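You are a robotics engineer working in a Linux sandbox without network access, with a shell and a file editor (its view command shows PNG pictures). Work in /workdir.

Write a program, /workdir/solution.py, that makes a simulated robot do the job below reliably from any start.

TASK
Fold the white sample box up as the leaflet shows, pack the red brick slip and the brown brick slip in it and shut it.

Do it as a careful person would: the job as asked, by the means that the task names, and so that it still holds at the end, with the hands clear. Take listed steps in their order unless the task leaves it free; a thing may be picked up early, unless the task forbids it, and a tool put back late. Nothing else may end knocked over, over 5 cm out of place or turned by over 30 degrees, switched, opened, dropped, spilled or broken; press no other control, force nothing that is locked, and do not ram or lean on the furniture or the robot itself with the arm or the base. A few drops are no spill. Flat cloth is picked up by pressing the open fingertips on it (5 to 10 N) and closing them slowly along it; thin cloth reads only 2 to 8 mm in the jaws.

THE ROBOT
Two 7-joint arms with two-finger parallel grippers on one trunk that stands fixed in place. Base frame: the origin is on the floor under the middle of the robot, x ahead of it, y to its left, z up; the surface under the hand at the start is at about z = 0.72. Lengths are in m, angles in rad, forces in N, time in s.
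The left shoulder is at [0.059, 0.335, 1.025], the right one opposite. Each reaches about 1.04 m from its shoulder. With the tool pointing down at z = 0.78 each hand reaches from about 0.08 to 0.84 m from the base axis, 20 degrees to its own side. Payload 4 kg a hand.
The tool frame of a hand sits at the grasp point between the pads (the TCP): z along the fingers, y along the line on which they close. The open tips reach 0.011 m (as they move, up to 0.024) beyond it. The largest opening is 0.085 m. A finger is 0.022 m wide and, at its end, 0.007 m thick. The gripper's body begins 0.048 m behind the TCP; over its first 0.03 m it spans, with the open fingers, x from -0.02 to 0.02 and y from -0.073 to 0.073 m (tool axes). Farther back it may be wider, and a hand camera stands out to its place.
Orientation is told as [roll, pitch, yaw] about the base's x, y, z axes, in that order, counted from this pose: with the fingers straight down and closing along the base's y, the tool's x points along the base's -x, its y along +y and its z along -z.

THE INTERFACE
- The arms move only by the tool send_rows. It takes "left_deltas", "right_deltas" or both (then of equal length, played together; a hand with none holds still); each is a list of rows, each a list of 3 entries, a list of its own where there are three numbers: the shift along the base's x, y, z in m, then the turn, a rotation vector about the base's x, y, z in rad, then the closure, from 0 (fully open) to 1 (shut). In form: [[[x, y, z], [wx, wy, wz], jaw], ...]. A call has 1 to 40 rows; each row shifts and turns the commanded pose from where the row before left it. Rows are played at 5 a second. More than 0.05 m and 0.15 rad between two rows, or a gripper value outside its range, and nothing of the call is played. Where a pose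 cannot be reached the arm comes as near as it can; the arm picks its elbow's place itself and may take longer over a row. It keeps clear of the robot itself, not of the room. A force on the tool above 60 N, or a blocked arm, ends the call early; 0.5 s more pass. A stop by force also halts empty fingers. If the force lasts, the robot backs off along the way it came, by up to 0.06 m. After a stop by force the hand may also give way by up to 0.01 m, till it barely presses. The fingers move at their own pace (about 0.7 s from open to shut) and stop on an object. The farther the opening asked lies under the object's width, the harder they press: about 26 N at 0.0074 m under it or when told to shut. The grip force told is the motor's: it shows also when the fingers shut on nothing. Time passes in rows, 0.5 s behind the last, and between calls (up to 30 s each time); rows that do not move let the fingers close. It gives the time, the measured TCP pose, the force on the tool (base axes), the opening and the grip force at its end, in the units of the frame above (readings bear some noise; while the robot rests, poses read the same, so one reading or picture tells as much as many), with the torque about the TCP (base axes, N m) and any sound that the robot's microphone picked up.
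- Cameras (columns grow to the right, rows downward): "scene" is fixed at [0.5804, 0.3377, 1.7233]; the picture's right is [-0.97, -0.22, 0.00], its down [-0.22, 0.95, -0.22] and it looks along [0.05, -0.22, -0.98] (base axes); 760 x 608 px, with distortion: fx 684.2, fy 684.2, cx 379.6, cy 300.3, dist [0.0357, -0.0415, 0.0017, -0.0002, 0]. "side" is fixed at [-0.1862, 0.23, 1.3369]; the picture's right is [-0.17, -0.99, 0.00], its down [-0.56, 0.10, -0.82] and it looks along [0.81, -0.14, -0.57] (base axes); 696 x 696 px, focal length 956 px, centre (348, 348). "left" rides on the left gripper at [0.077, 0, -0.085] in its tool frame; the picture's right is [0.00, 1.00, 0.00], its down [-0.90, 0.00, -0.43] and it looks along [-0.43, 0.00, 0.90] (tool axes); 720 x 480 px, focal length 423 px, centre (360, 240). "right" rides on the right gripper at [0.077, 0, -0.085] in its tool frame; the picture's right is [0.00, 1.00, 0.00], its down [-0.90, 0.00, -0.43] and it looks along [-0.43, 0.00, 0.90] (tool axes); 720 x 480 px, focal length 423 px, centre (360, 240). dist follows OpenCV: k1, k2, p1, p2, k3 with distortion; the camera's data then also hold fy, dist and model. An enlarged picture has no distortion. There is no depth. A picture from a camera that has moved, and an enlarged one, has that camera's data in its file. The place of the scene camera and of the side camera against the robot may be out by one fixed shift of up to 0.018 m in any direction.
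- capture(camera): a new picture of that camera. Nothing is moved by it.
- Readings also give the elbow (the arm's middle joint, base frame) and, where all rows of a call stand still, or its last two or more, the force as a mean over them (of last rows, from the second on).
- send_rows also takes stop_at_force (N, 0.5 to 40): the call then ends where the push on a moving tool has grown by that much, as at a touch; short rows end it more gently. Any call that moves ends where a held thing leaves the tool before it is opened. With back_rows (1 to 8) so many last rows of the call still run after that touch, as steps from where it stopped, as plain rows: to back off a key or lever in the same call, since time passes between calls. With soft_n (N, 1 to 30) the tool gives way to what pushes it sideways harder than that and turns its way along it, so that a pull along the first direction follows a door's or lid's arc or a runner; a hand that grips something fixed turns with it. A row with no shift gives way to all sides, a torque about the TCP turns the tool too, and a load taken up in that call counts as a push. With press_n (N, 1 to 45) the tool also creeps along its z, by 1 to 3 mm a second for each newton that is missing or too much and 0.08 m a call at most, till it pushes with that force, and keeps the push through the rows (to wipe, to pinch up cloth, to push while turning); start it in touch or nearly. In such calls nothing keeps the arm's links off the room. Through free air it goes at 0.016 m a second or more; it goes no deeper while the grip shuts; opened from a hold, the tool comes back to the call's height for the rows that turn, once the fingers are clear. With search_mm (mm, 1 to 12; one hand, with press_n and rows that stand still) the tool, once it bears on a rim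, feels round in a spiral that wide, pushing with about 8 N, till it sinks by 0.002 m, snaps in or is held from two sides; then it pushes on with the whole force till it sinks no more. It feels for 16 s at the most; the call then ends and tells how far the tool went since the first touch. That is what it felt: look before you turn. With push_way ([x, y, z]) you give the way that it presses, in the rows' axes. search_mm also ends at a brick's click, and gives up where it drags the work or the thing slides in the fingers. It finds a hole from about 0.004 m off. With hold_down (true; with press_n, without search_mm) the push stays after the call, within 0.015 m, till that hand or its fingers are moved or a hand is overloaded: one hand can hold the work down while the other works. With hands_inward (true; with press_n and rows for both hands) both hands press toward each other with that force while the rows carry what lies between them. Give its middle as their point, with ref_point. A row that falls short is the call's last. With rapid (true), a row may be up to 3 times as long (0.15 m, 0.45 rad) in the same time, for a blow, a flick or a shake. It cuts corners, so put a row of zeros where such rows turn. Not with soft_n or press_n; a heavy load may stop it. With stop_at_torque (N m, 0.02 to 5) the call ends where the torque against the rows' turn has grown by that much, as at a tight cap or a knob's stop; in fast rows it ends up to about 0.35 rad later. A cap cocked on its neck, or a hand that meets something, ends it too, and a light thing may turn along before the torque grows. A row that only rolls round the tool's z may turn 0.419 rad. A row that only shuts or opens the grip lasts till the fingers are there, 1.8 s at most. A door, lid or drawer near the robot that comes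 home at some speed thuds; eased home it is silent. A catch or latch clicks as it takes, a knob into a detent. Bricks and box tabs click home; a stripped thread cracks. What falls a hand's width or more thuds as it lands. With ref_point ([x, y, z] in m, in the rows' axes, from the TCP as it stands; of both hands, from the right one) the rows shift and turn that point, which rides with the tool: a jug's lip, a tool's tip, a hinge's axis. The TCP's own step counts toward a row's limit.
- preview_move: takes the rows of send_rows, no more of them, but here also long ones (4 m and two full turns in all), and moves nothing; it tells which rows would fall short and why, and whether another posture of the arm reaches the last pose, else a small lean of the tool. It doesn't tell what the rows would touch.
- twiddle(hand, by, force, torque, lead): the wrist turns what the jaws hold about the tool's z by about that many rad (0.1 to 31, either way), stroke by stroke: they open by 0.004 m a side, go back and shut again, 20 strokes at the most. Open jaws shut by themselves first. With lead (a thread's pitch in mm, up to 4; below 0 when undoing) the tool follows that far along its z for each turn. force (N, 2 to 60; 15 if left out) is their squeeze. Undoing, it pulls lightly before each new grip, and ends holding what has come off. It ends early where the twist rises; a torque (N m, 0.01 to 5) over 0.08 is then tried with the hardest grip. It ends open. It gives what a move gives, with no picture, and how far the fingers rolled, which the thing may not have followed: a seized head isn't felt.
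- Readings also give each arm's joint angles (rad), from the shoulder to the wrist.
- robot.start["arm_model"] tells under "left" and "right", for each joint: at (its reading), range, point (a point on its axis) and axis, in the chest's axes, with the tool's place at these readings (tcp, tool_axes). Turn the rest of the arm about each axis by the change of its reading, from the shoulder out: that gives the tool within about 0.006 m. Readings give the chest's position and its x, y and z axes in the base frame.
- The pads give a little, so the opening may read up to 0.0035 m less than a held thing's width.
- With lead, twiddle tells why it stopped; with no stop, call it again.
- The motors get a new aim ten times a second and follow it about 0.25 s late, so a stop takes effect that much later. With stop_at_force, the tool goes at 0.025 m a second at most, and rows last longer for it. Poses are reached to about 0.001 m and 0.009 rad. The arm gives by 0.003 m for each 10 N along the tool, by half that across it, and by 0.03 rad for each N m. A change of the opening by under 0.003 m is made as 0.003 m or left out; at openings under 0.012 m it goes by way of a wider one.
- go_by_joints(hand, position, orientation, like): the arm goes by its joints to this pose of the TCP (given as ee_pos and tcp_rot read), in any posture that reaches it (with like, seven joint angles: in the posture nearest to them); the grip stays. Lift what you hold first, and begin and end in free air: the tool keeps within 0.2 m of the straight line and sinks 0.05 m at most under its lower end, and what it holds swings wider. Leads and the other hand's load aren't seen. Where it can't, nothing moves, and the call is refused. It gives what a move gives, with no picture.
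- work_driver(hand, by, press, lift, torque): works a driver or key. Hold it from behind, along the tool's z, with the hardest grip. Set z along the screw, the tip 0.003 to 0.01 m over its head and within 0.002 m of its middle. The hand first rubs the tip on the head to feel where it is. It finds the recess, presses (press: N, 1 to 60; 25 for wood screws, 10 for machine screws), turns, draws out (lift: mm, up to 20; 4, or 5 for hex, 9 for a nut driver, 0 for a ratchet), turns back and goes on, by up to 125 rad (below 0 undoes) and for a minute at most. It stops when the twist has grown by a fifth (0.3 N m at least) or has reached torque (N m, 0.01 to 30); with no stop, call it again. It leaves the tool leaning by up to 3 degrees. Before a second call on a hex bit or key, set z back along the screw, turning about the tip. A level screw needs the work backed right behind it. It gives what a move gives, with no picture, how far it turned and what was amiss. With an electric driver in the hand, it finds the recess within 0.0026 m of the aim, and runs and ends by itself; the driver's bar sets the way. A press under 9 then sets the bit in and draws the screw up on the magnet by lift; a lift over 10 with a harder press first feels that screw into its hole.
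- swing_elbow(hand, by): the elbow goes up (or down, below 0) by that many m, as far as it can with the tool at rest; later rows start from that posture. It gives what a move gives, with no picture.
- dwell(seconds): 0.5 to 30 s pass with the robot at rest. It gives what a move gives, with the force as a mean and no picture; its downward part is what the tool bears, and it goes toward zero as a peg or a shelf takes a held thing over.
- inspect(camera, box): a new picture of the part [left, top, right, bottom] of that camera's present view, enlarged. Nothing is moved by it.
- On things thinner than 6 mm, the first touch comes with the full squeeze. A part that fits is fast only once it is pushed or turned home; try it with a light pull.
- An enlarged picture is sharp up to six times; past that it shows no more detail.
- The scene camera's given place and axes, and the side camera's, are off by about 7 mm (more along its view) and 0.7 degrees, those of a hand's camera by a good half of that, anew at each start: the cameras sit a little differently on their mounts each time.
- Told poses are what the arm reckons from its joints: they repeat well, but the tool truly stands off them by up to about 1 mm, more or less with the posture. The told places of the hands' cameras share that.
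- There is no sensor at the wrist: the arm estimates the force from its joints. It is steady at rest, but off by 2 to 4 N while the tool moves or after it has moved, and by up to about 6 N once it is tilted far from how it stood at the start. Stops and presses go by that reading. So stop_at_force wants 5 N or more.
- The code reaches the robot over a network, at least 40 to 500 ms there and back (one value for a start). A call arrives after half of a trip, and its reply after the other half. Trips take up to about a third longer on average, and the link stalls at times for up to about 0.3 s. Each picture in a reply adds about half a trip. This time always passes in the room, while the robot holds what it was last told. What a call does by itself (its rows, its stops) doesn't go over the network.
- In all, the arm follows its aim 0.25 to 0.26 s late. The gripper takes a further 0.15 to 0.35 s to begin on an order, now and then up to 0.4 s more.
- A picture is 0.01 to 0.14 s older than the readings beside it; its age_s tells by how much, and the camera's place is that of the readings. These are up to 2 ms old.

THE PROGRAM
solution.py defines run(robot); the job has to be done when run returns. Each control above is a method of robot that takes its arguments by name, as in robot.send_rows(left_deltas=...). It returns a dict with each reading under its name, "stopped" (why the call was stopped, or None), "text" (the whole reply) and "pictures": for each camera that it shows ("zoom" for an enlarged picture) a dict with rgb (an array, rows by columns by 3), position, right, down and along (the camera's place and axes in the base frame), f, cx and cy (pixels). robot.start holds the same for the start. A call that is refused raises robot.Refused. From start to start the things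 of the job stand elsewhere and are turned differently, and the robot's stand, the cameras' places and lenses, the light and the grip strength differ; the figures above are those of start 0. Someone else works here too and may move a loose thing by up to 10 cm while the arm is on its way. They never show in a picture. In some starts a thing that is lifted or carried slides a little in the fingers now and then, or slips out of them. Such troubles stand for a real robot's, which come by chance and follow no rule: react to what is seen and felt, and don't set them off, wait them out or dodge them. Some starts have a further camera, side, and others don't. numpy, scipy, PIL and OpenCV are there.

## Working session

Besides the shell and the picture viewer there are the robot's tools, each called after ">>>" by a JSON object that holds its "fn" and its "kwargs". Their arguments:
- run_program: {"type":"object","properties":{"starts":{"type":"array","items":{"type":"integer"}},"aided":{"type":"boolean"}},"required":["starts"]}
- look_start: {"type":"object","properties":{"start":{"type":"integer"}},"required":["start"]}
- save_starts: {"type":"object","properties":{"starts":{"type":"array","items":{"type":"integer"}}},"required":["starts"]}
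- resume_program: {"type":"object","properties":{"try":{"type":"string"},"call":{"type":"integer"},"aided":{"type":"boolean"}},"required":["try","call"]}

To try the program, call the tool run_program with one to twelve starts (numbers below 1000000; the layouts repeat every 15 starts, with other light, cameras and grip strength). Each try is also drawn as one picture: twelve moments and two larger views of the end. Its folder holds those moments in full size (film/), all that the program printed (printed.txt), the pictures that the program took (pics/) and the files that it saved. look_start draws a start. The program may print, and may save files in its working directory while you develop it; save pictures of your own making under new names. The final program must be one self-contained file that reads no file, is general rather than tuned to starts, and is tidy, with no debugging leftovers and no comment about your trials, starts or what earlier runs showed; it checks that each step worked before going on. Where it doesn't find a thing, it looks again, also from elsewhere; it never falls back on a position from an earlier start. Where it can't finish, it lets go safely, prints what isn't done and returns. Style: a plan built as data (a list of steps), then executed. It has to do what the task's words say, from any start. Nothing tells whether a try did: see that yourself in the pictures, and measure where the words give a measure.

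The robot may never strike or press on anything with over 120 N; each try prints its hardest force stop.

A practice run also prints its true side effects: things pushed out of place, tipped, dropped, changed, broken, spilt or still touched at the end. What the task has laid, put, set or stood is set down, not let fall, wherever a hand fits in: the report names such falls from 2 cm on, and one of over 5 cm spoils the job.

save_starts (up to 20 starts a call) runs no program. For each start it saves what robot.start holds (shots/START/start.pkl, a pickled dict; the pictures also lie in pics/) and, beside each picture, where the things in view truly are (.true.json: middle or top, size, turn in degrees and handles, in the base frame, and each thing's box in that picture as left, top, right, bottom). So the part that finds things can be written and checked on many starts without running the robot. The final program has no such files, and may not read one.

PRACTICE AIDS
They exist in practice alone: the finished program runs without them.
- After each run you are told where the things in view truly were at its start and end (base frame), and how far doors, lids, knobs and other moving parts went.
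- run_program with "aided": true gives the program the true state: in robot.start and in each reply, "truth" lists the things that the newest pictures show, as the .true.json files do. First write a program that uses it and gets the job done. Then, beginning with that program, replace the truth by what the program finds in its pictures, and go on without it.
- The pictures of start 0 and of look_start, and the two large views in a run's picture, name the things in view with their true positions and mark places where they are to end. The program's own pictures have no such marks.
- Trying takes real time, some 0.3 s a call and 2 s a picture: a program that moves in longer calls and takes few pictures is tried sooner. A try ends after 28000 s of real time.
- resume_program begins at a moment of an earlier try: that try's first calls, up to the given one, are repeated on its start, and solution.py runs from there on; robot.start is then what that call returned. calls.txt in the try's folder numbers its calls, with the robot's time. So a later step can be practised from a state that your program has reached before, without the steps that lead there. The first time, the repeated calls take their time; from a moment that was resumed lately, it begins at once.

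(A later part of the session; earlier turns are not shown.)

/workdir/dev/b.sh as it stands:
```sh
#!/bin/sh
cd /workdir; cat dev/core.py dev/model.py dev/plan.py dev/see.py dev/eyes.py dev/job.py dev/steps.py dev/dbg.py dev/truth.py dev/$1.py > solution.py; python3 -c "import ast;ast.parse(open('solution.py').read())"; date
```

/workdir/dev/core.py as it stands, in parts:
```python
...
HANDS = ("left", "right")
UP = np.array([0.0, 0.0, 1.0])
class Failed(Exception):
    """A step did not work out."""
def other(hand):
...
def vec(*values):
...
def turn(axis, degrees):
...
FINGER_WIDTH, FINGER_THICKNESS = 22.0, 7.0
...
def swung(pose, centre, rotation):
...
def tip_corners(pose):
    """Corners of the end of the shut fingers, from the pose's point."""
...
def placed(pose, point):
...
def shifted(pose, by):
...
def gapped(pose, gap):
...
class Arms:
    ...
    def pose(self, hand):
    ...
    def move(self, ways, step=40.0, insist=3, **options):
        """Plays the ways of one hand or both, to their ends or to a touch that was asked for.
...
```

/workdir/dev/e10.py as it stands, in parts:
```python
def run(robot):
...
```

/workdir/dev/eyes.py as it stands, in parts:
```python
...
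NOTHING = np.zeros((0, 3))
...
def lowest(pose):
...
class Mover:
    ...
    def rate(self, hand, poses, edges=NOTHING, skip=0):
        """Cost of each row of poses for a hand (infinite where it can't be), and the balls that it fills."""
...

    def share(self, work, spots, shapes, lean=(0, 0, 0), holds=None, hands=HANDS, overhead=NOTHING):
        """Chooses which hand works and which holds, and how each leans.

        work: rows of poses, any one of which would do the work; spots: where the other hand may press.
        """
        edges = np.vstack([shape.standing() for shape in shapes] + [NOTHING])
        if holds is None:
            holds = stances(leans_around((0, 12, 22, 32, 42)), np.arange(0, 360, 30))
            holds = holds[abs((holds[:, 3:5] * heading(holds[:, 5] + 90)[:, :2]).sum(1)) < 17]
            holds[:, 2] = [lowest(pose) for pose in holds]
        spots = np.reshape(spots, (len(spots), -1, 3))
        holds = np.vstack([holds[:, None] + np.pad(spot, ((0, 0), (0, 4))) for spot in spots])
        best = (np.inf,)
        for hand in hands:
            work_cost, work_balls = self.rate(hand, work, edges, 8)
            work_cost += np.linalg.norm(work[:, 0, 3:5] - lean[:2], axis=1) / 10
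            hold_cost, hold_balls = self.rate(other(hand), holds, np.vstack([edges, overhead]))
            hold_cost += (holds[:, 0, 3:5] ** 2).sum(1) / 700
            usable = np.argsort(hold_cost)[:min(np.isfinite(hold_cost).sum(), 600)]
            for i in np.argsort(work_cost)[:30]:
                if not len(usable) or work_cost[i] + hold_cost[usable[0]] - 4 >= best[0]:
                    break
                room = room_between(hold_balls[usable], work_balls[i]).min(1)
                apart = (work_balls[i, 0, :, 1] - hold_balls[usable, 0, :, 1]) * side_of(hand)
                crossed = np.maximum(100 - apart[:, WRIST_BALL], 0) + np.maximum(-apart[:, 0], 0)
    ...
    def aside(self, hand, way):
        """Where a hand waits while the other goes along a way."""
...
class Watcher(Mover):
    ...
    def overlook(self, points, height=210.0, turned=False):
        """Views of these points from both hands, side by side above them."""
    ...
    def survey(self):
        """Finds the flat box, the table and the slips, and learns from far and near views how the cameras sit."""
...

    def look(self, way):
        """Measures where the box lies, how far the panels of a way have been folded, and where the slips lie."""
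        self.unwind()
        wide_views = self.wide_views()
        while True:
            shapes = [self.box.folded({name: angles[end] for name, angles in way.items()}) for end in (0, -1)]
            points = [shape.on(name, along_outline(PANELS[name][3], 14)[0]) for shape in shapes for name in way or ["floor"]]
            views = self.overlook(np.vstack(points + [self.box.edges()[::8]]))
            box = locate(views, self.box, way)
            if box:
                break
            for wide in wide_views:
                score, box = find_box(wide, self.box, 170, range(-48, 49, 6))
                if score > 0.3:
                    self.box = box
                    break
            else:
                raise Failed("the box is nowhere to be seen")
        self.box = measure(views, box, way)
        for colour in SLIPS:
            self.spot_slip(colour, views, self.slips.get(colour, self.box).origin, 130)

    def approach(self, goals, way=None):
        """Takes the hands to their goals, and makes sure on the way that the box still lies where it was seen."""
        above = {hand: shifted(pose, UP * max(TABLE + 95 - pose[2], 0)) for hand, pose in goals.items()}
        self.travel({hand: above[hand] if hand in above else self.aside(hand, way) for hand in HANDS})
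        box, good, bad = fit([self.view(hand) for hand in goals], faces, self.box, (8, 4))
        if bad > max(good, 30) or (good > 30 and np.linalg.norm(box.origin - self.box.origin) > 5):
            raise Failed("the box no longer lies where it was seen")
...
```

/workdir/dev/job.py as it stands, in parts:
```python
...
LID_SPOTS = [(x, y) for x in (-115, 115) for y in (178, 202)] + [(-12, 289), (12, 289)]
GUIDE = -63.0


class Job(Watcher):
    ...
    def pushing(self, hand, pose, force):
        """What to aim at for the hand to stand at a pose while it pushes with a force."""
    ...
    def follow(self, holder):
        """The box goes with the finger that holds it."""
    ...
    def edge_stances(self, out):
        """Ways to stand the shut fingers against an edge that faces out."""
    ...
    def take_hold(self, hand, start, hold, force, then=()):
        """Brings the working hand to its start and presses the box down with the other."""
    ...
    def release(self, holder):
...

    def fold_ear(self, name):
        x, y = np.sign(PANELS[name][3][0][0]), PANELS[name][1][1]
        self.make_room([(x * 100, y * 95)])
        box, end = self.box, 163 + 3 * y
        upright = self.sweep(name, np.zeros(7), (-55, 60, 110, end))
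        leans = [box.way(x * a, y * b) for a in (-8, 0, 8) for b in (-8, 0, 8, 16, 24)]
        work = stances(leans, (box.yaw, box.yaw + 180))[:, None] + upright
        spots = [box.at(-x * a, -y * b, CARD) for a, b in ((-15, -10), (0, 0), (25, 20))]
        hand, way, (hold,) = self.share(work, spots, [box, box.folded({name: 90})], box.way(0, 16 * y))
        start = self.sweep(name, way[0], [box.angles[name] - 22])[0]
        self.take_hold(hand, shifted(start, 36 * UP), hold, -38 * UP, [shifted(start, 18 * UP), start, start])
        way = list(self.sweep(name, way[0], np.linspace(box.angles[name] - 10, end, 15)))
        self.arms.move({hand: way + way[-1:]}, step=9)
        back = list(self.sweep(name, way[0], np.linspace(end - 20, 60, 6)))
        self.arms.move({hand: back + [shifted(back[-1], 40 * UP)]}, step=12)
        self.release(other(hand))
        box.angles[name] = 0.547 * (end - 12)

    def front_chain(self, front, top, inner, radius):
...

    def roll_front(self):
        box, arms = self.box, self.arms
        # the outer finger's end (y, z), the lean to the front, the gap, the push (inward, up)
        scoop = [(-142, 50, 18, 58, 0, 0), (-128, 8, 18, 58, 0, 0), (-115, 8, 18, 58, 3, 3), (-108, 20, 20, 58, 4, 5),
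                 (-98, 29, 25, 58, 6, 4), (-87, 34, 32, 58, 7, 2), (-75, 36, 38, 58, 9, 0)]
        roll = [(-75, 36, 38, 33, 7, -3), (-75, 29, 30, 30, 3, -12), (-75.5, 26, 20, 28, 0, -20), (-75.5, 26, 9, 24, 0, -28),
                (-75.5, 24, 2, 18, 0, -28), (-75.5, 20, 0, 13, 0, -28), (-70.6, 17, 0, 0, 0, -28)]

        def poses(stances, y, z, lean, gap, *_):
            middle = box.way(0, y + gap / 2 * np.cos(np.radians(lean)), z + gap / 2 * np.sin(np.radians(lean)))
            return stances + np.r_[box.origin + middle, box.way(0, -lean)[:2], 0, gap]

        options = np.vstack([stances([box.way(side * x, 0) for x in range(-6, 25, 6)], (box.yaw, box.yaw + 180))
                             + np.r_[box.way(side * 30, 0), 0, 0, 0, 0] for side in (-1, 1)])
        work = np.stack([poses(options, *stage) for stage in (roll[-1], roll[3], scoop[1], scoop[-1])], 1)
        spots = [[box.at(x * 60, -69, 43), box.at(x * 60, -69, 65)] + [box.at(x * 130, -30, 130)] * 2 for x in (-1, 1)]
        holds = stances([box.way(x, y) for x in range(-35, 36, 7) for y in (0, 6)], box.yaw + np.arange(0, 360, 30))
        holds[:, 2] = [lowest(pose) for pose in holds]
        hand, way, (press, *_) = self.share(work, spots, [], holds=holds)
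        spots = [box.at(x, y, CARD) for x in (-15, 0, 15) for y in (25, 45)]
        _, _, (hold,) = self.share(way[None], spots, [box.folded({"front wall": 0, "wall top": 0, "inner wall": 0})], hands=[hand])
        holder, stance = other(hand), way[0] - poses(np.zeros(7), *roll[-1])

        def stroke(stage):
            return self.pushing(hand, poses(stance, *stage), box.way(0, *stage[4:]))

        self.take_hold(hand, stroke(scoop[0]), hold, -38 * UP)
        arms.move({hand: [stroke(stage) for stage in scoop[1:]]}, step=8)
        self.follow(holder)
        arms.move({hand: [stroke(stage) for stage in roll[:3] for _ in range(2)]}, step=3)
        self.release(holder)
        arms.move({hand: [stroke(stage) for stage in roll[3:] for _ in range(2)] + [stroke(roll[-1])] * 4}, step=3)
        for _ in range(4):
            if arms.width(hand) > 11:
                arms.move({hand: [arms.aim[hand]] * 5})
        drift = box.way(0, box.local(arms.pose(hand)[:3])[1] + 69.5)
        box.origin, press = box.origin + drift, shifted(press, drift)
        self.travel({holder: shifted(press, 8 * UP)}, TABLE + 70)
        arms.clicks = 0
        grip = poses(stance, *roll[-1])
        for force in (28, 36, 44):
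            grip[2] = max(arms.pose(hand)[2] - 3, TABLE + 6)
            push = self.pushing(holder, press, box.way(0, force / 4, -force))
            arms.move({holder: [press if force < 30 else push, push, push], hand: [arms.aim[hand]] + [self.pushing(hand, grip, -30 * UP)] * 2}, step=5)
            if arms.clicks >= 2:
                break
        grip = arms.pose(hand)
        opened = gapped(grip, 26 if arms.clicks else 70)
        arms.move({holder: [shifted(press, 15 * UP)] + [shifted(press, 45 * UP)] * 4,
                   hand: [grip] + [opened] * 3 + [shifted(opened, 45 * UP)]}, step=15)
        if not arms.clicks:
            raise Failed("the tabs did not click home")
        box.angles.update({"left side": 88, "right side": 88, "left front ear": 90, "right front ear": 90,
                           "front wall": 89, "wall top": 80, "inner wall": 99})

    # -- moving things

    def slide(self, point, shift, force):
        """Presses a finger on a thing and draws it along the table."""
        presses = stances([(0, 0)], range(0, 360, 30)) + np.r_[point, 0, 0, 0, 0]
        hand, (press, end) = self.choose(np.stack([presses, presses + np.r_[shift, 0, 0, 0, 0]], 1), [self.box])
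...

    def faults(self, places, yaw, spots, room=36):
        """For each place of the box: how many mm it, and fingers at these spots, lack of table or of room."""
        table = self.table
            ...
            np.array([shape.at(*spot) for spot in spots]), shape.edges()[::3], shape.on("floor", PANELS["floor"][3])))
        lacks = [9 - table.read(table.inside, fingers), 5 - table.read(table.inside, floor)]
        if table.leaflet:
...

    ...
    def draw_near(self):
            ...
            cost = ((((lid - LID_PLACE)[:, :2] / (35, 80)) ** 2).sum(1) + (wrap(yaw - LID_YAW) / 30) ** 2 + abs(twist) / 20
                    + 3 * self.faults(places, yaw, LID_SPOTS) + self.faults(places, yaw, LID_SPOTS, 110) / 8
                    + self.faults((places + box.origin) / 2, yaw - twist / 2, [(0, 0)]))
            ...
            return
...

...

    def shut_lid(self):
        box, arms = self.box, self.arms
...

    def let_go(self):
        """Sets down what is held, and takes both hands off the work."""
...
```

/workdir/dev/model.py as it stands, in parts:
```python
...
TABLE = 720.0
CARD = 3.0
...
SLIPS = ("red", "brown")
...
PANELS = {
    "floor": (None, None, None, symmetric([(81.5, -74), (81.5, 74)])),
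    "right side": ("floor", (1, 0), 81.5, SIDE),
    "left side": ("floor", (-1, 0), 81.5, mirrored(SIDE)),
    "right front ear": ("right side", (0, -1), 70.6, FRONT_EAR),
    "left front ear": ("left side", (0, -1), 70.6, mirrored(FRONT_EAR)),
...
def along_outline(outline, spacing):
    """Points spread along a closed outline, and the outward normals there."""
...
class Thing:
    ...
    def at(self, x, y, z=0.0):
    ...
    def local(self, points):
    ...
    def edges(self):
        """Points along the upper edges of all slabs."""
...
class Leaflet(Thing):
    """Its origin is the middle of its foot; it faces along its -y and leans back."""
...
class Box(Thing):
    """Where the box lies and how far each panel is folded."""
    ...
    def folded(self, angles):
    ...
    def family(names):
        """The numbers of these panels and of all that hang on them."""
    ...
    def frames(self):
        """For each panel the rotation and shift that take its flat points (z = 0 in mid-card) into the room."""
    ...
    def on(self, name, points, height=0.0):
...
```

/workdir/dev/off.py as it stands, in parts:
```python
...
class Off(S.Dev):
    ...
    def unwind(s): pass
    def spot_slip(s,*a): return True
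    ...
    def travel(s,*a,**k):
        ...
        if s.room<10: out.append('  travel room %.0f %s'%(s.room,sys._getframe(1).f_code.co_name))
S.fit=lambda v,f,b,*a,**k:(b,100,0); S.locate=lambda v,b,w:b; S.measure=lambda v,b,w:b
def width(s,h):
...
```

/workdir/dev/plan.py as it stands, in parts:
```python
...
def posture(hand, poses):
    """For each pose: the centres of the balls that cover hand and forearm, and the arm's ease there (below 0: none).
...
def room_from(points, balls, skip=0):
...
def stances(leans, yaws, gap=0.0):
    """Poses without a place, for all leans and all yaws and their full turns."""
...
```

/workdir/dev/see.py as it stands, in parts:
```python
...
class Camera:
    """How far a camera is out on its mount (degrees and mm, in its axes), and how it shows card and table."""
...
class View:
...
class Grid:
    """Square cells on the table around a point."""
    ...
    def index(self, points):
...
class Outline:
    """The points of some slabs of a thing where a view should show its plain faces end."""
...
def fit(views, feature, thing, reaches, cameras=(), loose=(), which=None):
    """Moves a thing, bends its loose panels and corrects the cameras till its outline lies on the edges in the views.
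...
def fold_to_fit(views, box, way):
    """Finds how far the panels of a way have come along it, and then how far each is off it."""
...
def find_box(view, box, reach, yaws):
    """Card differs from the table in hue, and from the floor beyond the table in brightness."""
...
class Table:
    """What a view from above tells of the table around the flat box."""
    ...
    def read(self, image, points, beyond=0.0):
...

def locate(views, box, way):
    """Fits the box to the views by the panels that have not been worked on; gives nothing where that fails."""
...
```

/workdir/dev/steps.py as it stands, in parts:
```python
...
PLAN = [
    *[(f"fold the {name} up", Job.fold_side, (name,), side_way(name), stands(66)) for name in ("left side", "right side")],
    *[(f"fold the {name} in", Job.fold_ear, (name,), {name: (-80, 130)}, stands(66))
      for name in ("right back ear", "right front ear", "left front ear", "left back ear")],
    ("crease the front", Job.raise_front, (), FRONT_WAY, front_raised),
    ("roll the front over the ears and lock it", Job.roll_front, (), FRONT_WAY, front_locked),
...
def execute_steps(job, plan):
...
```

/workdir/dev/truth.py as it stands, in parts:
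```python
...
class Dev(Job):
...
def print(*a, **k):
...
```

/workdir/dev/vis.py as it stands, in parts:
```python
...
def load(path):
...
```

```bash
cd /workdir; python3 - <<'E'
import cv2,numpy as np
i=cv2.imread('start0/pics/000_scene.png'); print(i.shape)
E
ls pics v | head -60; sed -n 1,12p runs/060_start4/calls.txt | cut -c1-150; tail -50 runs/060_start4/calls.txt | cut -c1-80 | head -20
```

```text
(608, 760, 3)
pics:

v:
a.png
b.png
off_a.txt
off_b.txt
sheet_scene.png
sheet_side.png
1 3.2 s send_rows
2 3.4 s capture
3 9.3 s send_rows
4 9.5 s capture
5 9.8 s capture
6 17.1 s send_rows
7 17.3 s capture
8 17.6 s capture
9 21.4 s send_rows
10 21.6 s capture
11 21.9 s capture
12 27.5 s send_rows
223 477.5 s send_rows
224 480.6 s send_rows
225 480.8 s capture
226 481.1 s capture
227 487.6 s send_rows
228 487.8 s capture
229 488.1 s capture
230 489.4 s send_rows
231 494.2 s send_rows
232 494.4 s capture
233 494.7 s capture
234 501.4 s send_rows
235 501.6 s capture
236 501.9 s capture
237 503.2 s send_rows
238 504.7 s send_rows
239 512.8 s send_rows
240 515.1 s send_rows
241 518.6 s send_rows
242 520.7 s send_rows
```

```bash
cd /workdir/dev; cp job.py job_060.bak; cp eyes.py eyes_060.bak; cp see.py see_060.bak; python3 - <<'E'
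import re
s=open('job.py').read()
def rep(a,b,s_=None):
    global s
    assert s.count(a)==1,(s.count(a),a)
    s=s.replace(a,b)
rep('''        self.arms.move({hand: back + [shifted(back[-1], 40 * UP)]}, step=12)
        self.release(other(hand))
        box.angles[name] = 0.547 * (end - 12)
''','''        around, beside, against = (placed(start, box.at(x * a, y * b, 24)) for a, b in ((112, 98), (112, 55), (94, 55)))
        upright = self.pushing(hand, against, box.way(-8 * x, 0))
        self.arms.move({hand: back + [around, beside, upright, upright, beside, shifted(beside, 30 * UP)]}, step=12)
        self.release(other(hand))
        box.angles[name] = 0.547 * (end - 12)
''')
rep('''    def fold_ear(self, name):
''','''    def fold_ear(self, name):
        """Sweeps an ear far inward, and then sets its side, which has given way, upright again."""
''')
rep('''        upright = self.sweep(name, np.zeros(7), (-55, 60, 110, end))
        leans = [box.way(x * a, y * b) for a in (-8, 0, 8) for b in (-8, 0, 8, 16, 24)]
        work = stances(leans, (box.yaw, box.yaw + 180))[:, None] + upright
''','''        leans = [box.way(x * a, y * b) for a in (-8, 0, 8) for b in (-8, 0, 8, 16, 24)]
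        work = stances(leans, (box.yaw, box.yaw + 180))[:, None] + self.sweep(name, np.zeros(7), (-55, 60, 110, end))
''')
a=s.index('    def roll_front(self):'); b=s.index('    # -- moving things')
s=s[:a]+'''    def roll_front(self):
        """Scoops the front up with open jaws, rolls it over the ears, squeezes it, and presses its tabs home."""
        box, arms = self.box, self.arms
        # the outer finger's end (y, z), the lean to the front, the gap, the push (inward, up)
        scoop = [(-142, 50, 18, 58, 0, 0), (-128, 8, 18, 58, 0, 0), (-115, 8, 18, 58, 3, 3), (-108, 20, 20, 58, 4, 5),
                 (-98, 29, 25, 58, 6, 4), (-87, 34, 32, 58, 7, 2), (-75, 36, 38, 58, 9, 0)]
        roll = [(-75, 36, 38, 33, 7, -3), (-75, 29, 30, 30, 3, -10), (-75.5, 24, 20, 28, 0, -12), (-75.5, 19, 9, 28, 0, -10),
                (-75.5, 16, 0, 26, 0, -6)]
        squeeze = [(-75.5, 18, 0, 18, 0, 0), (-70, 18, 0, 0, 0, 0)]

        def poses(stances, y, z, lean, gap, *_):
            middle = box.way(0, y + gap / 2 * np.cos(np.radians(lean)), z + gap / 2 * np.sin(np.radians(lean)))
            return stances + np.r_[box.origin + middle, box.way(0, -lean)[:2], 0, gap]

        options = np.vstack([stances([box.way(side * x, 0) for x in range(-6, 25, 6)], (box.yaw, box.yaw + 180))
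                             + np.r_[box.way(side * 30, 0), 0, 0, 0, 0] for side in (-1, 1)])
        work = np.stack([poses(options, *stage) for stage in (squeeze[-1], roll[3], scoop[1], scoop[-1])], 1)
        spots = [[box.at(x * 60, -69, 43), box.at(x * 60, -69, 65)] + [box.at(x * 130, -30, 130)] * 2 for x in (-1, 1)]
        holds = stances([box.way(x, y) for x in range(-35, 36, 7) for y in (0, 6)], box.yaw + np.arange(0, 360, 30))
        holds[:, 2] = [lowest(pose) for pose in holds]
        hand, way, (press, *_) = self.share(work, spots, [], holds=holds)
        spots = [box.at(x, y, CARD) for x in (-15, 0, 15) for y in (25, 45)]
        _, _, (hold,) = self.share(way[None], spots, [box.folded({"front wall": 0, "wall top": 0, "inner wall": 0})], hands=[hand])
        holder, stance = other(hand), way[0] - poses(np.zeros(7), *squeeze[-1])

        def strokes(stages):
            return [self.pushing(hand, poses(stance, *stage), box.way(0, *stage[4:])) for stage in stages]

        self.take_hold(hand, strokes(scoop)[0], hold, -38 * UP)
        arms.move({hand: strokes(scoop[1:])}, step=8)
        self.follow(holder)
        arms.move({hand: [pose for pose in strokes(roll) for _ in range(2)]}, step=3)
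        if arms.pose(hand)[2] > TABLE + 30:
            raise Failed("the inner wall is stuck on the ears")
        self.follow(holder)
        arms.move({hand: [pose for pose in strokes(squeeze) for _ in range(4)]}, step=3)
        self.release(holder)
        grip = arms.aim[hand]
        press = shifted(press, box.way(0, box.local(arms.pose(hand)[:3])[1] + 69.5))
        self.travel({holder: shifted(press, 10 * UP)}, TABLE + 70)
        arms.clicks = 0
        arms.move({holder: [press] + [self.pushing(holder, press, box.way(0, 7, -44))] * 2}, step=5)
        for again in range(3):
            if again:
                loose = gapped(arms.pose(hand), 17)
                arms.move({hand: [arms.pose(hand)] + [loose] * 4 + [gapped(grip, 17)] + [grip] * 5}, step=8)
            arms.move({hand: [self.pushing(hand, shifted(grip, UP * (lowest(grip) - 10)), -22 * UP)] * 2}, step=4)
            if arms.clicks >= 2:
                break
        grip = arms.pose(hand)
        opened = gapped(grip, 26 if arms.clicks else 70)
        arms.move({holder: [shifted(press, 15 * UP)] + [shifted(press, 45 * UP)] * 4,
                   hand: [grip] + [opened] * 3 + [shifted(opened, 45 * UP)]}, step=15)
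        if not arms.clicks:
            raise Failed("the tabs did not click home")
        box.angles.update({"left side": 88, "right side": 88, "left front ear": 90, "right front ear": 90,
                           "front wall": 89, "wall top": 80, "inner wall": 99})

'''+s[b:]
a=s.index('    def shut_lid(self):'); b=s.index('    def let_go(self):')
s=s[:a]+'''    def guides(self):
        """Ways for the shut fingers to stand on the front wall, leaning out of the lid's way and rocked nearly upright."""
        box = self.box
        standing = np.vstack([stances([box.way(lean, 0) for lean in range(-24, 25, 8)], (box.yaw + 90, box.yaw - 90))
                              + np.r_[box.at(x, GUIDE - FINGER_WIDTH / 2, WALL_EDGE[1]), 0, 0, 0, 0] for x in (-45, 45)])
        guides = np.array([[swung(shifted(pose, lowest(pose) * UP), box.at(0, *WALL_EDGE), turn(box.way(1, 0), lean))
                            for lean in (22, 22, 14, 6)] for pose in standing])
        sweep = np.vstack([box.folded({"back wall": 90, "lid": angle}).edges() for angle in (20, 31, 42)])
        return guides[room_from(sweep[sweep[:, 2] > TABLE + 70], posture("left", guides[:, 0])[0]) > 2]

    def shut_lid(self):
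        """One hand pushes the lid over; the other holds the box by its front wall and rocks the flap in behind that."""
        box, arms = self.box, self.arms
        out = box.way(0, 1)
        # back wall, lid, how far from the lid's end the fingers end, the push along the lid
        lift = [(15, 0, 30, 0), (15, 0, 30, 6), (23, 0, 30, 5), (32, 0, 30, 4), (42, 0, 30, 3), (54, 0, 30, 2), (66, 0, 30, 1),
                (78, 0, 30, 0), (90, 0, 30, 0), (90, 15, 32, 0)]
        if box.angles["back wall"] > 30:
            lift = [(box.angles["back wall"], max(box.angles["lid"], 1), 32, 0)]
        lower = [(90, 30, 42, 0), (90, 45, 60, 0), (90, 55, 70, 0), (90, 63, 73, 0)]
        tuck = [(90, 70, 73, 0), (90, 77, 70, 0), (90, 84, 66, 0)]
        home = [(90, 87, 50, 0), (90, 90, 40, 0)]

        def poses(stances, back, lid, short, squeeze):
            shape = box.folded({"back wall": back, "lid": lid})
            rotation, _ = shape.frames()["lid"]
            poses = stances.copy()
            if lid:
                point = shape.on("lid", (0, 251.2 - short), -CARD / 2)
                leads = np.array([max(tip_corners(s), key=lambda c: c @ (rotation[:, 2] - out / 9)) for s in stances])
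            else:
                point = shape.on("lid", (0, 252.7), -CARD / 2) - short * UP
                leads = np.array([min(tip_corners(s), key=lambda c: c @ (out + UP / 4)) for s in stances])
            poses[:, :3] += point - leads + np.outer(leads @ box.way(1, 0), box.way(1, 0))
            return poses, rotation[:, 2] * 180 / (138 - short) * min(back / 18, 1) - squeeze * rotation[:, 1]

        options = np.vstack([self.edge_stances(out) + np.r_[box.way(x, 0), 0, 0, 0, 0] for x in (-30, 0, 30)])
        work = np.stack([poses(options, *stage)[0] for stage in (lift[0], lower[0], lower[-1], tuck[-1])], 1)
        hand, way, guide = self.share(work, [np.zeros(3)], [], holds=self.guides())
        holder, stance = other(hand), way[0].copy()
        stance[:3] = box.way(box.local(stance[:3])[0], 0)

        def strokes(stages):
            return [self.pushing(hand, pose, force) for (pose,), force in (poses(stance[None], *stage) for stage in stages)]

        self.take_hold(hand, shifted(way[0], 14 * out), guide[0], 4 * out - 22 * UP)
        arms.move({hand: strokes(lift + lower)}, step=12)
        arms.move({holder: [self.pushing(holder, pose, 2 * out - 22 * UP) for pose in guide[2:] for _ in range(2)]}, step=4)
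        arms.move({hand: strokes(tuck)}, step=6)
        if arms.pose(hand)[2] > way[-1, 2] + 8:
            raise Failed("the lid's flap is stuck above the front wall")
        now = arms.pose(holder)
        arms.move({holder: [now, shifted(now, 8 * UP - 10 * out), shifted(now, 60 * UP - 70 * out)]}, step=15)
        shut = poses(stance[None], *home[-1])[0][0]
        arms.move({hand: strokes(home) + [self.pushing(hand, shut, -3 * out - 12 * UP)] * 2}, step=6)
        arms.move({hand: [shifted(arms.pose(hand), 8 * UP)]}, step=3)
        arms.move({hand: [shifted(arms.pose(hand), 60 * UP)]}, step=15)
        box.angles.update({"back wall": 90, "lid": 90, "lid flap": 90})

'''+s[b:]
rep("GUIDE = -63.0\n","WALL_EDGE, GUIDE = (-74.3, 42.3), -62.0\n")
rep("def faults(self, places, yaw, spots, room=36):","def faults(self, places, yaw, spots, room=36, border=5):")
rep("5 - table.read(table.inside, floor)","border - table.read(table.inside, floor)")
rep("self.faults(places, yaw, LID_SPOTS, 110) / 8","self.faults(places, yaw, LID_SPOTS, 110, 35) / 8")
open('job.py','w').write(s)

s=open('eyes.py').read()
rep("holds=None, hands=HANDS, overhead=NOTHING):","holds=None, hands=HANDS):")
rep("holds = np.vstack([holds[:, None] + np.pad(spot, ((0, 0), (0, 4))) for spot in spots])","holds = np.vstack([holds.reshape(len(holds), -1, 7) + np.pad(spot, ((0, 0), (0, 4))) for spot in spots])")
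rep("self.rate(other(hand), holds, np.vstack([edges, overhead]))","self.rate(other(hand), holds, edges)")
a=s.index('    def look(self, way):')
s=s[:a]+'''    def look(self, way):
        """Measures where the box lies, how far the panels of a way have been folded, and where the slips lie."""
        self.unwind()
        wide_views = self.wide_views()
        for last in (False, False, True):
            shapes = stages(self.box, way)
            points = [shape.on(name, along_outline(PANELS[name][3], 14)[0]) for shape in (shapes[0], shapes[-1]) for name in way or ["floor"]]
            views = self.overlook(np.vstack(points + [self.box.edges()[::8]]))
            box, good, bad = locate(views, self.box, way)
            if good > max(1.6 * bad, 40) or last:
                break
            wide = next(wide_views)
            _, self.box = max((find_box(wide, shape, 170, range(-48, 49, 6)) for shape in shapes), key=lambda found: found[0])
        if good < max(0.7 * bad, 40):
            raise Failed("the box is nowhere to be seen")
        self.box = measure(views, box, way)
        for colour in SLIPS:
            self.spot_slip(colour, views, self.slips.get(colour, self.box).origin, 130)

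    def approach(self, goals, way=None):
        """Takes the hands to their goals, and makes sure on the way that the box still lies where it was seen."""
        above = {hand: shifted(pose, UP * max(TABLE + 95 - pose[2], 0)) for hand, pose in goals.items()}
        self.travel({hand: above[hand] if hand in above else self.aside(hand, way) for hand in HANDS})
        box, good, bad = locate([self.view(hand) for hand in goals], self.box, {})
        if good > max(bad, 40) and np.linalg.norm(box.origin - self.box.origin) > 6:
            raise Failed("the box no longer lies where it was seen")
        self.arms.move({hand: [pose] for hand, pose in goals.items()})
'''
open('eyes.py','w').write(s)

s=open('see.py').read()
a=s.index('def locate(views, box, way):')
s=s[:a]+'''def stages(box, way):
    return [box.folded(dict(zip(way, angles))) for angles in zip(*way.values())] or [box]


def locate(views, box, way):
    """Fits the box to the views by the panels that have not been worked on; searches around where that goes badly."""
    rest = [i for i in range(len(PANELS)) if i not in box.family(way)]
    fits = [fit(views, faces, box, (12, 6, 3), which=rest)]
    if fits[0][1] < max(2 * fits[0][2], 40):
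        fits += [fit(views, faces, find_box(view, shape, 120, range(-30, 31, 6))[1], (12, 6, 3), which=rest)
                 for shape in stages(box, way) for view in views]
    return max(fits, key=lambda found: found[1] - found[2] / 3 + 15 * (found is fits[0]))


def measure(views, box, way):
    """Fits the panels of a way, and the sides and ears for as long as the front does not lock them."""
    box = fold_to_fit(views, box, way) if way else box
    free = [name for name in PANELS if name.endswith(("side", "ear")) and box.angles["front wall"] < 80]
    return fit(views, faces, box, (5, 3, 3), loose=[name for name in PANELS if name in [*way, *free] and abs(box.angles[name]) > 3])[0]
'''
open('see.py','w').write(s)
s=open('off.py').read()
rep("S.locate=lambda v,b,w:b;","S.locate=lambda v,b,w:(b,100,0);")
open('off.py','w').write(s)
E
cd ..; dev/b.sh e2; export OMP_NUM_THREADS=1; (python3 dev/off.py "[2,4,10]" v > v/off_a.txt 2>&1 &) ; python3 dev/off.py "[11,0,1]" v > v/off_b.txt 2>&1; sleep 3; grep -h -A3 "^[0-9]\|== roll\|== shut\|!!" v/off_a.txt v/off_b.txt | grep -v "^--\|== fold\|== pack\|choose carry\|== find\|cams" | cut -c1-130
```

```text
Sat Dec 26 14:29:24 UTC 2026
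2 cpu 9 robot 387 end [585,126,-68]
  leaf [266,69] 31 left 184
== roll the front over the ears and lock it (call 62)
  share right [30,-70,18] [2,-6,-73] hold [-60,-69,49] [-2,29,77] room 36
  share right [30,-70,18] [2,-6,-73] hold [0,45,6] [10,6,0] room 37
== shut the lid (call 133)
  share left [30,258,16] [0,3,22] hold [-45,-73,44] [-23,-1,200] room 32
4 cpu 10 robot 400 end [564,110,-43]
  leaf [165,206] 4 left 153
== roll the front over the ears and lock it (call 70)
  share right [30,-70,18] [11,-14,-53] hold [-60,-69,46] [-4,15,-113] room 35
  share right [30,-70,18] [11,-14,-53] hold [-15,45,4] [10,6,-60] room 39
== shut the lid (call 141)
  share left [-30,258,16] [1,1,47] hold [45,-74,45] [4,-32,-128] room 51
10 cpu 10 robot 346 end [549,107,-57]
  leaf [166,184] 28 left 176
== roll the front over the ears and lock it (call 62)
  share left [-30,-70,18] [-5,11,113] hold [60,-69,48] [8,-19,-37] room 38
  share left [-30,-70,18] [-5,11,113] hold [15,45,5] [6,-10,0] room 36
!! roll the front over the ears and lock it: the hands find no free way
== shut the lid (call 123)
  share left [30,258,16] [1,1,33] hold [-45,-74,45] [-31,9,28] room 35
11 cpu 8 robot 399 end [674,225,-32]
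  leaf [172,206] 13 left 167
== roll the front over the ears and lock it (call 74)
  share right [30,-70,18] [4,-11,-72] hold [-60,-69,48] [-6,20,138] room 38
  share right [30,-70,18] [4,-11,-72] hold [0,45,6] [6,10,90] room 43
!! fold the right lid wing up: the hands find no room
  share left [-126,190,2] [7,13,-32] hold [12,170,10] [-16,-28,-90] room 34
== shut the lid (call 138)
  share left [-30,258,16] [1,1,58] hold [45,-73,44] [-5,-23,-120] room 38
0 cpu 8 robot 376 end [562,124,-43]
  leaf [241,67] -21 left 189
== roll the front over the ears and lock it (call 62)
  share right [30,-70,18] [15,-10,-33] hold [-60,-69,46] [-8,13,87] room 35
  share right [30,-70,18] [15,-10,-33] hold [-15,25,5] [-6,10,60] room 37
== shut the lid (call 133)
  share left [-30,258,16] [1,1,47] hold [45,-74,45] [4,-32,-128] room 51
1 cpu 10 robot 397 end [554,30,-51]
  leaf [220,59] -8 left 130
== roll the front over the ears and lock it (call 75)
  share right [30,-70,18] [1,-6,-76] hold [-60,-69,49] [-1,29,74] room 36
  share right [30,-70,18] [1,-6,-76] hold [0,45,6] [10,6,0] room 40
== shut the lid (call 146)
!! shut the lid: the hands find no room
```

```bash
cd /workdir/dev; cat e10.py e9.py | cut -c1-200; cat > mk.py <<'E'
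# mk.py run call first_step [last_step] : builds a resume program from a logged look
import sys,glob,pickle,base64,zlib,os
d=glob.glob('/workdir/runs/'+sys.argv[1]+'*')[0]; call=int(sys.argv[2])
src=open(d+'/origin.txt').read().strip() if os.path.exists(d+'/origin.txt') else d
data=pickle.load(open(d+'/data.pkl','rb')); nxt=[e for e in data if e['call']>call]; e=nxt[0] if nxt else data[-1]
sv=pickle.load(open(src+'/survey.pkl','rb')); t=sv['table']
import numpy as np
t={k:(v.astype(np.float16) if k in('inside','clear') else v) for k,v in t.items() if k not in('plan','other','grid')}
blob=base64.b85encode(zlib.compress(pickle.dumps((e['errors'],e['belief'],t,src)))).decode()
last=sys.argv[4] if len(sys.argv)>4 else ''
open('/workdir/dev/er.py','w').write('''def run(robot):
    import base64, zlib
    errors, belief, t, src = pickle.loads(zlib.decompress(base64.b85decode(%r)))
    open('origin.txt','w').write(src)
    J = Dev(robot); J.cameras = {k: Camera((0.4, 4)) for k in errors}; J.robot.n = %d
    for k, (e, h) in errors.items(): J.cameras[k].error, J.cameras[k].hues = e, h
    J.box = Box(*belief); J.table = T = Table.__new__(Table); T.grid = Grid(vec(600, 50), 600, 3)
    T.inside, T.clear = np.float32(t['inside']), np.float32(t['clear']); T.leaflet = Leaflet(t['leaflet']['origin'], t['leaflet']['yaw'])
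    J.arms.clicks = 2; J.look({})
    print('left:', [s[0] for s in execute_steps(J, PLAN[%s:%s])][:1])
''' % (blob,call,sys.argv[3],last))
os.system('/workdir/dev/b.sh er')
E
python3 - <<'E'
s=open('eyes.py').read()
a='''            _, self.box = max((find_box(wide, shape, 170, range(-48, 49, 6)) for shape in shapes), key=lambda found: found[0])
'''
assert a in s
s=s.replace(a,'''            score, rough = max((find_box(wide, shape, 170, range(-48, 49, 6)) for shape in shapes), key=lambda found: found[0])
            self.box = rough if score > 0.25 else self.box
''')
open('eyes.py','w').write(s)
E
python3 mk.py 060_start4 226 15; python3 - <<'E'
import sys; sys.path.insert(0,'/workdir'); import solution as S
for i,p in enumerate(S.PLAN): print(i,p[0],end='; ')
E
```

```text
def run(robot):
    J = Dev(robot); J.at = (0, 0, 40); J.pic = 110; A = J.arms; h = 'left'; b = J.box
    p = A.pose(h)
    for x, y in ((-20, -50), (-60, -30)):
        q = placed(p, b.at(x, y, 42)); A.move({h: [q]}, step=10)
        for f in (15, 35):
            A.move({h: [J.pushing(h, shifted(q, -4 * UP), -f * UP)] * 4}, step=5); J.dbg('press', h)
        A.move({h: [q]}, step=10)
    for z in (48, 56, 70):
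        A.move({h: [placed(p, b.at(-60, -30, z))]}, step=5); J.dbg('up', h)
def run(robot):
    J = Dev(robot); J.pic = 150; J.slow = True; J.GUIDE = -63
    J.box.angles.update({k: 90 for k in PANELS if k not in ('floor', 'back wall', 'lid')})
    J.at = (0, 0, 40); J.pic = 110
    J.shut_lid()
    J.robot.dwell(seconds=5); J.dbg('end', 'left')
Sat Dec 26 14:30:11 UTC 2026
0 fold the left side up; 1 fold the right side up; 2 fold the right back ear in; 3 fold the right front ear in; 4 fold the left front ear in; 5 fold the left back ear in; 6 crease the front; 7 roll the front over the ears and lock it; 8 pack the red slip; 9 pack the brown slip; 10 bring the lid within reach; 11 fold the right lid wing up; 12 fold the left lid wing up; 13 fold the lid flap up; 14 crease the back wall; 15 shut the lid; 
```

>>> {"fn": "resume_program", "kwargs": {"try": "060_start4", "call": 226, "aided": true}}

```text
start 4: the program ran to its end; ended at 570 s after 44 calls; force stops 1, the hardest at 65 N; side effects: none; picture: runs/061_start4/film.png
truly, at the start (base frame, m): white sample box middle [0.55, 0.057, 0.721], turned -53.0 degrees; red brick slip middle [0.37, -0.039, 0.73], turned 128.0 degrees; white sample box inside top [0.551, 0.058, 0.723], turned -53.0 degrees; brown brick slip middle [0.505, -0.145, 0.73], turned -18.0 degrees; white sample box left back ear middle [0.564, 0.194, 0.721], turned to 0.0 degrees (shut 90.0, open 0.0); white sample box left side middle [0.489, 0.138, 0.721], turned to 0.0 degrees (shut 90.0, open 0.0); white sample box back wall middle [0.625, 0.113, 0.721], turned to -0.0 degrees (shut 90.0, open 0.0); white sample box left lid wing middle [0.643, 0.241, 0.721], turned to 0.0 degrees (shut 90.0, open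 0.0); white sample box left front ear middle [0.413, 0.081, 0.721], turned to 0.0 degrees (shut 90.0, open 0.0); white sample box right front ear middle [0.534, -0.08, 0.721], turned to 0.0 degrees (shut 90.0, open 0.0); white sample box lid middle [0.696, 0.167, 0.721], turned to 0.0 degrees (shut 90.0, open 0.0); white sample box front wall middle [0.475, 0.001, 0.721], turned to -0.0 degrees (shut 90.0, open 0.0); white sample box wall top middle [0.457, -0.013, 0.721], turned to 0.0 degrees (shut 90.0, open 0.0); white sample box inner wall middle [0.438, -0.026, 0.721], turned to 0.0 degrees (shut 90.0, open 0.0); white sample box right back ear middle [0.685, 0.032, 0.721], turned to 0.0 degrees (shut 90.0, open 0.0); white sample box right side middle [0.611, -0.024, 0.721], turned to 0.0 degrees (shut 90.0, open 0.0)
truly, at the end (base frame, m): white sample box middle [0.396, -0.015, 0.721], turned -58.0 degrees; red brick slip middle [0.385, 0.015, 0.733], turned -147.0 degrees; white sample box inside top [0.397, -0.014, 0.723], turned -58.0 degrees; brown brick slip middle [0.418, -0.035, 0.733], turned 33.0 degrees; white sample box wall top middle [0.336, -0.052, 0.761], turned to 78.8 degrees (shut 90.0, open 0.0); white sample box right front ear middle [0.367, -0.101, 0.741], turned to 89.5 degrees (shut 90.0, open 0.0); white sample box inner wall middle [0.339, -0.05, 0.743], turned to 100.0 degrees (shut 90.0, open 0.0); white sample box lid middle [0.4, -0.012, 0.757], turned to 92.2 degrees (shut 90.0, open 0.0); white sample box front wall middle [0.333, -0.054, 0.741], turned to 89.4 degrees (shut 90.0, open 0.0); white sample box lid flap middle [0.342, -0.049, 0.739], turned to 88.2 degrees (shut 90.0, open 0.0); white sample box right lid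 wing middle [0.439, -0.078, 0.743], turned to 91.7 degrees (shut 90.0, open 0.0); white sample box right side middle [0.44, -0.084, 0.741], turned to 89.3 degrees (shut 90.0, open 0.0); white sample box left front ear middle [0.305, -0.004, 0.741], turned to 89.5 degrees (shut 90.0, open 0.0); white sample box left back ear middle [0.424, 0.074, 0.741], turned to 89.8 degrees (shut 90.0, open 0.0); white sample box right back ear middle [0.488, -0.027, 0.741], turned to 89.8 degrees (shut 90.0, open 0.0); white sample box back wall middle [0.459, 0.025, 0.741], turned to 90.4 degrees (shut 90.0, open 0.0)
truly, parts that move: white sample box left back ear turns from 90 (shut) to 0 (open) degrees: 0 at the start, -70.6 to 160.8 on the way, 89.8 at the end; white sample box left side turns from 90 (shut) to 0 (open) degrees: 0 at the start, 0 to 159.7 on the way, 88.4 at the end; white sample box back wall turns from 90 (shut) to 0 (open) degrees: -0 at the start, -0.9 to 90.7 on the way, 90.4 at the end; white sample box left lid wing turns from 90 (shut) to 0 (open) degrees: 0 at the start, 0 to 172 on the way, 89.8 at the end; white sample box left front ear turns from 90 (shut) to 0 (open) degrees: 0 at the start, -70.7 to 158.6 on the way, 89.5 at the end; white sample box right front ear turns from 90 (shut) to 0 (open) degrees: 0 at the start, -78.9 to 155.5 on the way, 89.5 at the end; white sample box lid turns from 90 (shut) to 0 (open) degrees: 0 at the start, -0.2 to 92.2 on the way, 92.2 at the end; white sample box front wall turns from 90 (shut) to 0 (open) degrees: -0 at the start, -0.1 to 94.7 on the way, 89.4 at the end
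shut the lid: the box no longer lies where it was seen
shut the lid: the box no longer lies where it was seen
shut the lid: the lid's flap is stuck above the front wall
left: []
```

```bash
cd /workdir; cut -c1-150 runs/061_start4/log.txt; ls runs/061_start4/pics | grep png | tr '\n' ' '
```

```text
 #227 t=483 travel:914 l[-84,112,210] F[0,0,-1] w0 r[65,-107,210] F[0,-1,0] w0 room 90
LOOK t=483 box[417,1,-54] err[-0.3,1.4] 0.1 rs=88+1 ls=88+3 rfe=90+0 lfe=90+0 rbe=84+0 lbe=83+2 fw=89+0 wt=78+29 iw=101-16 bw=12+0 rlw=94+0 llw=90+3 l
== shut the lid (call 229)
  share left [30,258,16] [1,1,36] hold [-45,-74,45] [-31,8,31] room 35
 #230 t=488 travel:914 l[30,273,95] F[1,0,-0] w0 r[-46,-75,95] F[1,-2,1] w0 room 89
!! shut the lid: the box no longer lies where it was seen
 #233 t=490 let_go:1600 l[30,272,110] F[2,1,-1] w0 r[-44,-75,110] F[-1,-2,-2] w0 
 #234 t=495 travel:914 l[-101,151,211] F[2,0,-2] w0 r[29,-93,210] F[0,-2,-1] w0 room 97
LOOK t=495 box[417,1,-54] err[-0.1,2.5] -0.0 wt=78+29 iw=101-16 red[-30,8] e4 brown[30,5] e1
== shut the lid (call 236)
  share left [30,258,16] [1,1,36] hold [-45,-74,45] [-31,8,31] room 35
 #237 t=502 travel:914 l[30,272,96] F[3,0,-1] w0 r[-45,-74,95] F[1,-2,0] w0 room 98
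!! shut the lid: the box no longer lies where it was seen
 #240 t=504 let_go:1600 l[30,272,110] F[1,0,-1] w0 r[-45,-74,110] F[1,-2,-1] w0 
 #241 t=507 travel:914 l[-48,224,210] F[2,0,-0] w0 r[136,53,210] F[0,-2,1] w0 room 98
LOOK t=507 box[417,1,-54] err[2.2,1.1] 0.6 wt=78+29 iw=101-16 red[-33,5] e1 brown[29,4] e3
== shut the lid (call 243)
  share left [30,258,16] [3,-2,-143] hold [-45,-74,45] [-31,7,32] room 34
 #244 t=514 travel:914 l[30,272,95] F[1,0,-1] w0 r[-46,-74,95] F[0,-1,1] w0 room 90
 #247 t=516 approach:1046 l[29,272,17] F[0,0,0] w0 r[-46,-75,57] F[1,-1,1] w0 
 #248 t=517 take_hold:1084 l[29,272,16] F[1,-1,-1] w0 r[-45,-73,43] F[-1,-4,15] w0 
 #249 t=526 shut_lid:1576 l[30,26,70] F[1,1,0] w0 r[-45,-75,43] F[-1,-4,15] w0 
 #250 t=528 shut_lid:1577 l[30,27,71] F[2,1,2] w0 r[-45,-74,43] F[1,-5,13] w0 
 #251 t=530 shut_lid:1578 l[31,26,69] F[-7,15,37] w0 r[-45,-75,43] F[1,-7,13] w0 
!! shut the lid: the lid's flap is stuck above the front wall
 #252 t=532 let_go:1600 l[31,15,89] F[3,2,-1] w0 r[-46,-76,104] F[-2,-3,-2] w0 
 #253 t=536 travel:914 l[-48,223,211] F[1,0,-1] w0 r[30,-93,210] F[-1,-2,1] w0 room 33
LOOK t=536 box[396,-14,-58] err[1.0,3.3] 0.5 wt=79+28 iw=100-15 bw=90-39 lid=33-1 red[-30,7] e4 brown[30,9] e6
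== shut the lid (call 255)
  share left [30,124,137] [-1,3,32] hold [-45,-74,45] [-27,2,209] room 39
 #256 t=548 travel:914 l[30,139,136] F[1,0,-2] w0 r[-46,-75,95] F[0,-2,2] w0 room 76
 #259 t=549 approach:1046 l[30,139,137] F[1,0,-2] w0 r[-45,-74,56] F[0,-1,1] w0 
 #260 t=551 take_hold:1084 l[29,138,136] F[1,0,-2] w0 r[-46,-73,43] F[0,-3,19] w0 
 #261 t=555 shut_lid:1576 l[28,27,70] F[2,0,0] w0 r[-45,-74,43] F[0,-3,19] w0 
 #262 t=557 shut_lid:1577 l[28,29,71] F[1,2,4] w0 r[-45,-75,43] F[0,-5,18] w0 
 #263 t=559 shut_lid:1578 l[29,19,54] F[-1,7,10] w0 r[-45,-75,43] F[0,-5,19] w0 
 #264 t=561 shut_lid:1582 l[29,14,48] F[2,1,1] w0 r[-45,-145,103] F[-1,0,-0] w0 
 #265 t=563 shut_lid:1584 l[28,-14,38] F[3,2,7] w0 r[-45,-145,103] F[-1,0,-0] w0 
 #266 t=565 shut_lid:1585 l[28,-13,46] F[3,0,-2] w0 r[-45,-145,103] F[-1,0,-0] w0 
 #267 t=566 shut_lid:1586 l[27,-12,105] F[2,0,0] w0 r[-45,-145,103] F[-1,0,-1] w0 
 #268 t=569 travel:914 l[-58,208,211] F[2,1,-2] w0 r[57,-79,210] F[0,-2,0] w0 room 44
LOOK t=569 box[396,-15,-58] err[1.4,2.7] 1.0 rbe=90-6 lbe=90-5 wt=79+28 iw=100-15 lid=92-6 lf=88+2 red[-31,8] e4 brown[29,10] e6
!! left: []
266_right.png 268_left.png 269_right.png 271_left.png 272_right.png 275_left.png 276_right.png 278_left.png 279_right.png 283_left.png 284_right.png 286_left.png 287_right.png 296_left.png 297_right.png 299_left.png 300_right.png 312_left.png 313_right.png 
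```

```bash
cd /workdir; cat dev/rp.py; cat > dev/rp.py <<'E'
import sys,glob,json,pickle,re; sys.path.insert(0,'/workdir')
import numpy as np,cv2,solution as S
def pic(f):
    j=json.load(open(f[:-4]+'.json')); j['rgb']=cv2.imread(f)[...,::-1]; return j
def load(run):
    """entries of data.pkl with their views"""
    d=glob.glob('/workdir/runs/'+run+'*')[0]; data=pickle.load(open(d+'/data.pkl','rb'))
    files=[f for f in sorted(glob.glob(d+'/pics/*.png')) if not f.split('/')[-1].startswith('000_')]
    files=files[len(files)-len(data):]
    for e,f in zip(data,files):
        assert f.endswith(e['cam']+'.png'),(f,e['cam']); e['file']=f
    return data
def view(e):
    c=S.Camera((.4,4)); c.error,c.hues=e['errors'][e['cam']]; return S.View(c,pic(e['file']),e['balls'])
def draw(v,f,things,feature=None):
    im=cv2.imread(f); im=cv2.resize(im,None,fx=1.5,fy=1.5)
    for t,col in zip(things,((0,255,0),(0,0,255),(255,0,0))):
        for p in S.Outline(v,t).pixels: cv2.circle(im,tuple(np.int32(p*1.5+.75)),2,col,-1)
    return im
E
cat > dev/c6.py <<'E'
from rp import *
D=load('061'); 
for i,e in enumerate(D): print(i,e['call'],e['cam'],e['by'][:3],e['file'][-14:])
es=D[2:4]; vs=[view(e) for e in es]; b=S.Box(*es[0]['belief'])
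f=S.fit(vs,S.faces,b,(12,6,3)); print(f[0].origin-b.origin,f[0].yaw-b.yaw,f[1:])
f=S.locate(vs,b,{}); print(f[0].origin-b.origin,f[0].yaw-b.yaw,f[1:])
cv2.imwrite('/workdir/v/a.png',cv2.resize(np.hstack([draw(v,e['file'],[b,f[0]]) for v,e in zip(vs,es)]),None,fx=.75,fy=.75))
E
cd dev; python3 c6.py | tail -22
```

```text
# offline replay helpers
import sys,pickle,json,glob,time
exec(''.join(open('dev/%s.py'%n).read() for n in('core','model','plan','see')))
def pic(path):
    c=json.load(open(path[:-4]+'.json')); c['rgb']=cv2.imread(path)[:,:,::-1]; return c
def r1(a): return '[' + ','.join('%.1f' % v for v in a) + ']'
def draw(v,rgb,th,feature=None,reach=4):
    im=np.ascontiguousarray(rgb[...,::-1]); o=Outline(v,th)
    d,off=o.find(feature(v),reach) if feature else (np.ones(len(o.flat)),0*o.size)
    for p,q,k in zip(o.pixels,o.pixels+o.normal*off[:,None],d):
        cv2.circle(im,np.int32(16*p).tolist(),24,(0,0,255) if k>0.27 else (255,0,255),-1,cv2.LINE_AA,4)
        if feature and k>0.27: cv2.circle(im,np.int32(16*q).tolist(),16,(0,255,0),-1,cv2.LINE_AA,4)
    return im
def tanim(v): return cv2.applyColorMap(np.uint8(np.nan_to_num(np.clip(v.tan*100+40,0,255))),cv2.COLORMAP_TURBO)
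def sheet(ims,cols,w=480,name='v/a.png'):
    ims=[cv2.resize(i,(w,int(w*i.shape[0]/i.shape[1])),interpolation=cv2.INTER_AREA) for i in ims]; h=max(i.shape[0] for i in ims); ims=[np.pad(i,((0,h-i.shape[0]),(0,0),(0,0))) for i in ims]
    while len(ims)%cols: ims.append(ims[0]*0)
    cv2.imwrite(name,np.vstack([np.hstack(ims[i:i+cols]) for i in range(0,len(ims),cols)]))
def cams(d):
    C={}
    for k,(e,h) in pickle.load(open(d+'/survey.pkl','rb'))['errors'].items(): C[k]=Camera((0.4,4) if k in HANDS else (0.7,14)); C[k].error=e; C[k].hues=h
    return C
def captures(d):
    calls=[int(l.split()[0]) for l in open(d+'/calls.txt') if l.strip().endswith('capture')]
    files=[f for f in sorted(glob.glob(d+'/pics/*.png')) if not f.split('/')[-1].startswith('000')]
    assert len(calls)==len(files),(len(calls),len(files)); return dict(zip(calls,files))
def looks(d,C=None):
    C=C or cams(d); F=captures(d)
    for e in pickle.load(open(d+'/data.pkl','rb')):
        n=len(e['cams']); e['files']=[F[e['call']-n+1+i] for i in range(n)]
        e['pics']=[pic(f) for f in e['files']]; e['views']=[View(C[k],p,e['balls'][k]) for k,p in zip(e['cams'],e['pics'])]; e['true']=Box(*e['truth']); yield e
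0 228 left ['overlook', 'look', 'look'] s/268_left.png
1 229 right ['overlook', 'look', 'look'] /269_right.png
2 231 left ['approach', 'take_hold', 'shut_lid'] s/271_left.png
3 232 right ['approach', 'take_hold', 'shut_lid'] /272_right.png
4 235 left ['overlook', 'look', 'look'] s/275_left.png
5 236 right ['overlook', 'look', 'look'] /276_right.png
6 238 left ['approach', 'take_hold', 'shut_lid'] s/278_left.png
7 239 right ['approach', 'take_hold', 'shut_lid'] /279_right.png
8 242 left ['overlook', 'look', 'look'] s/283_left.png
9 243 right ['overlook', 'look', 'look'] /284_right.png
10 245 left ['approach', 'take_hold', 'shut_lid'] s/286_left.png
11 246 right ['approach', 'take_hold', 'shut_lid'] /287_right.png
12 254 left ['overlook', 'look', 'look'] s/296_left.png
13 255 right ['overlook', 'look', 'look'] /297_right.png
14 257 left ['approach', 'take_hold', 'shut_lid'] s/299_left.png
15 258 right ['approach', 'take_hold', 'shut_lid'] /300_right.png
16 269 left ['overlook', 'look', 'look'] s/312_left.png
17 270 right ['overlook', 'look', 'look'] /313_right.png
[7.08848397 3.81155158 0.        ] -0.5653556206350316 (np.int64(107), np.int64(48))
[7.08848397 3.81155158 0.        ] -0.5653556206350316 (np.int64(107), np.int64(48))
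```

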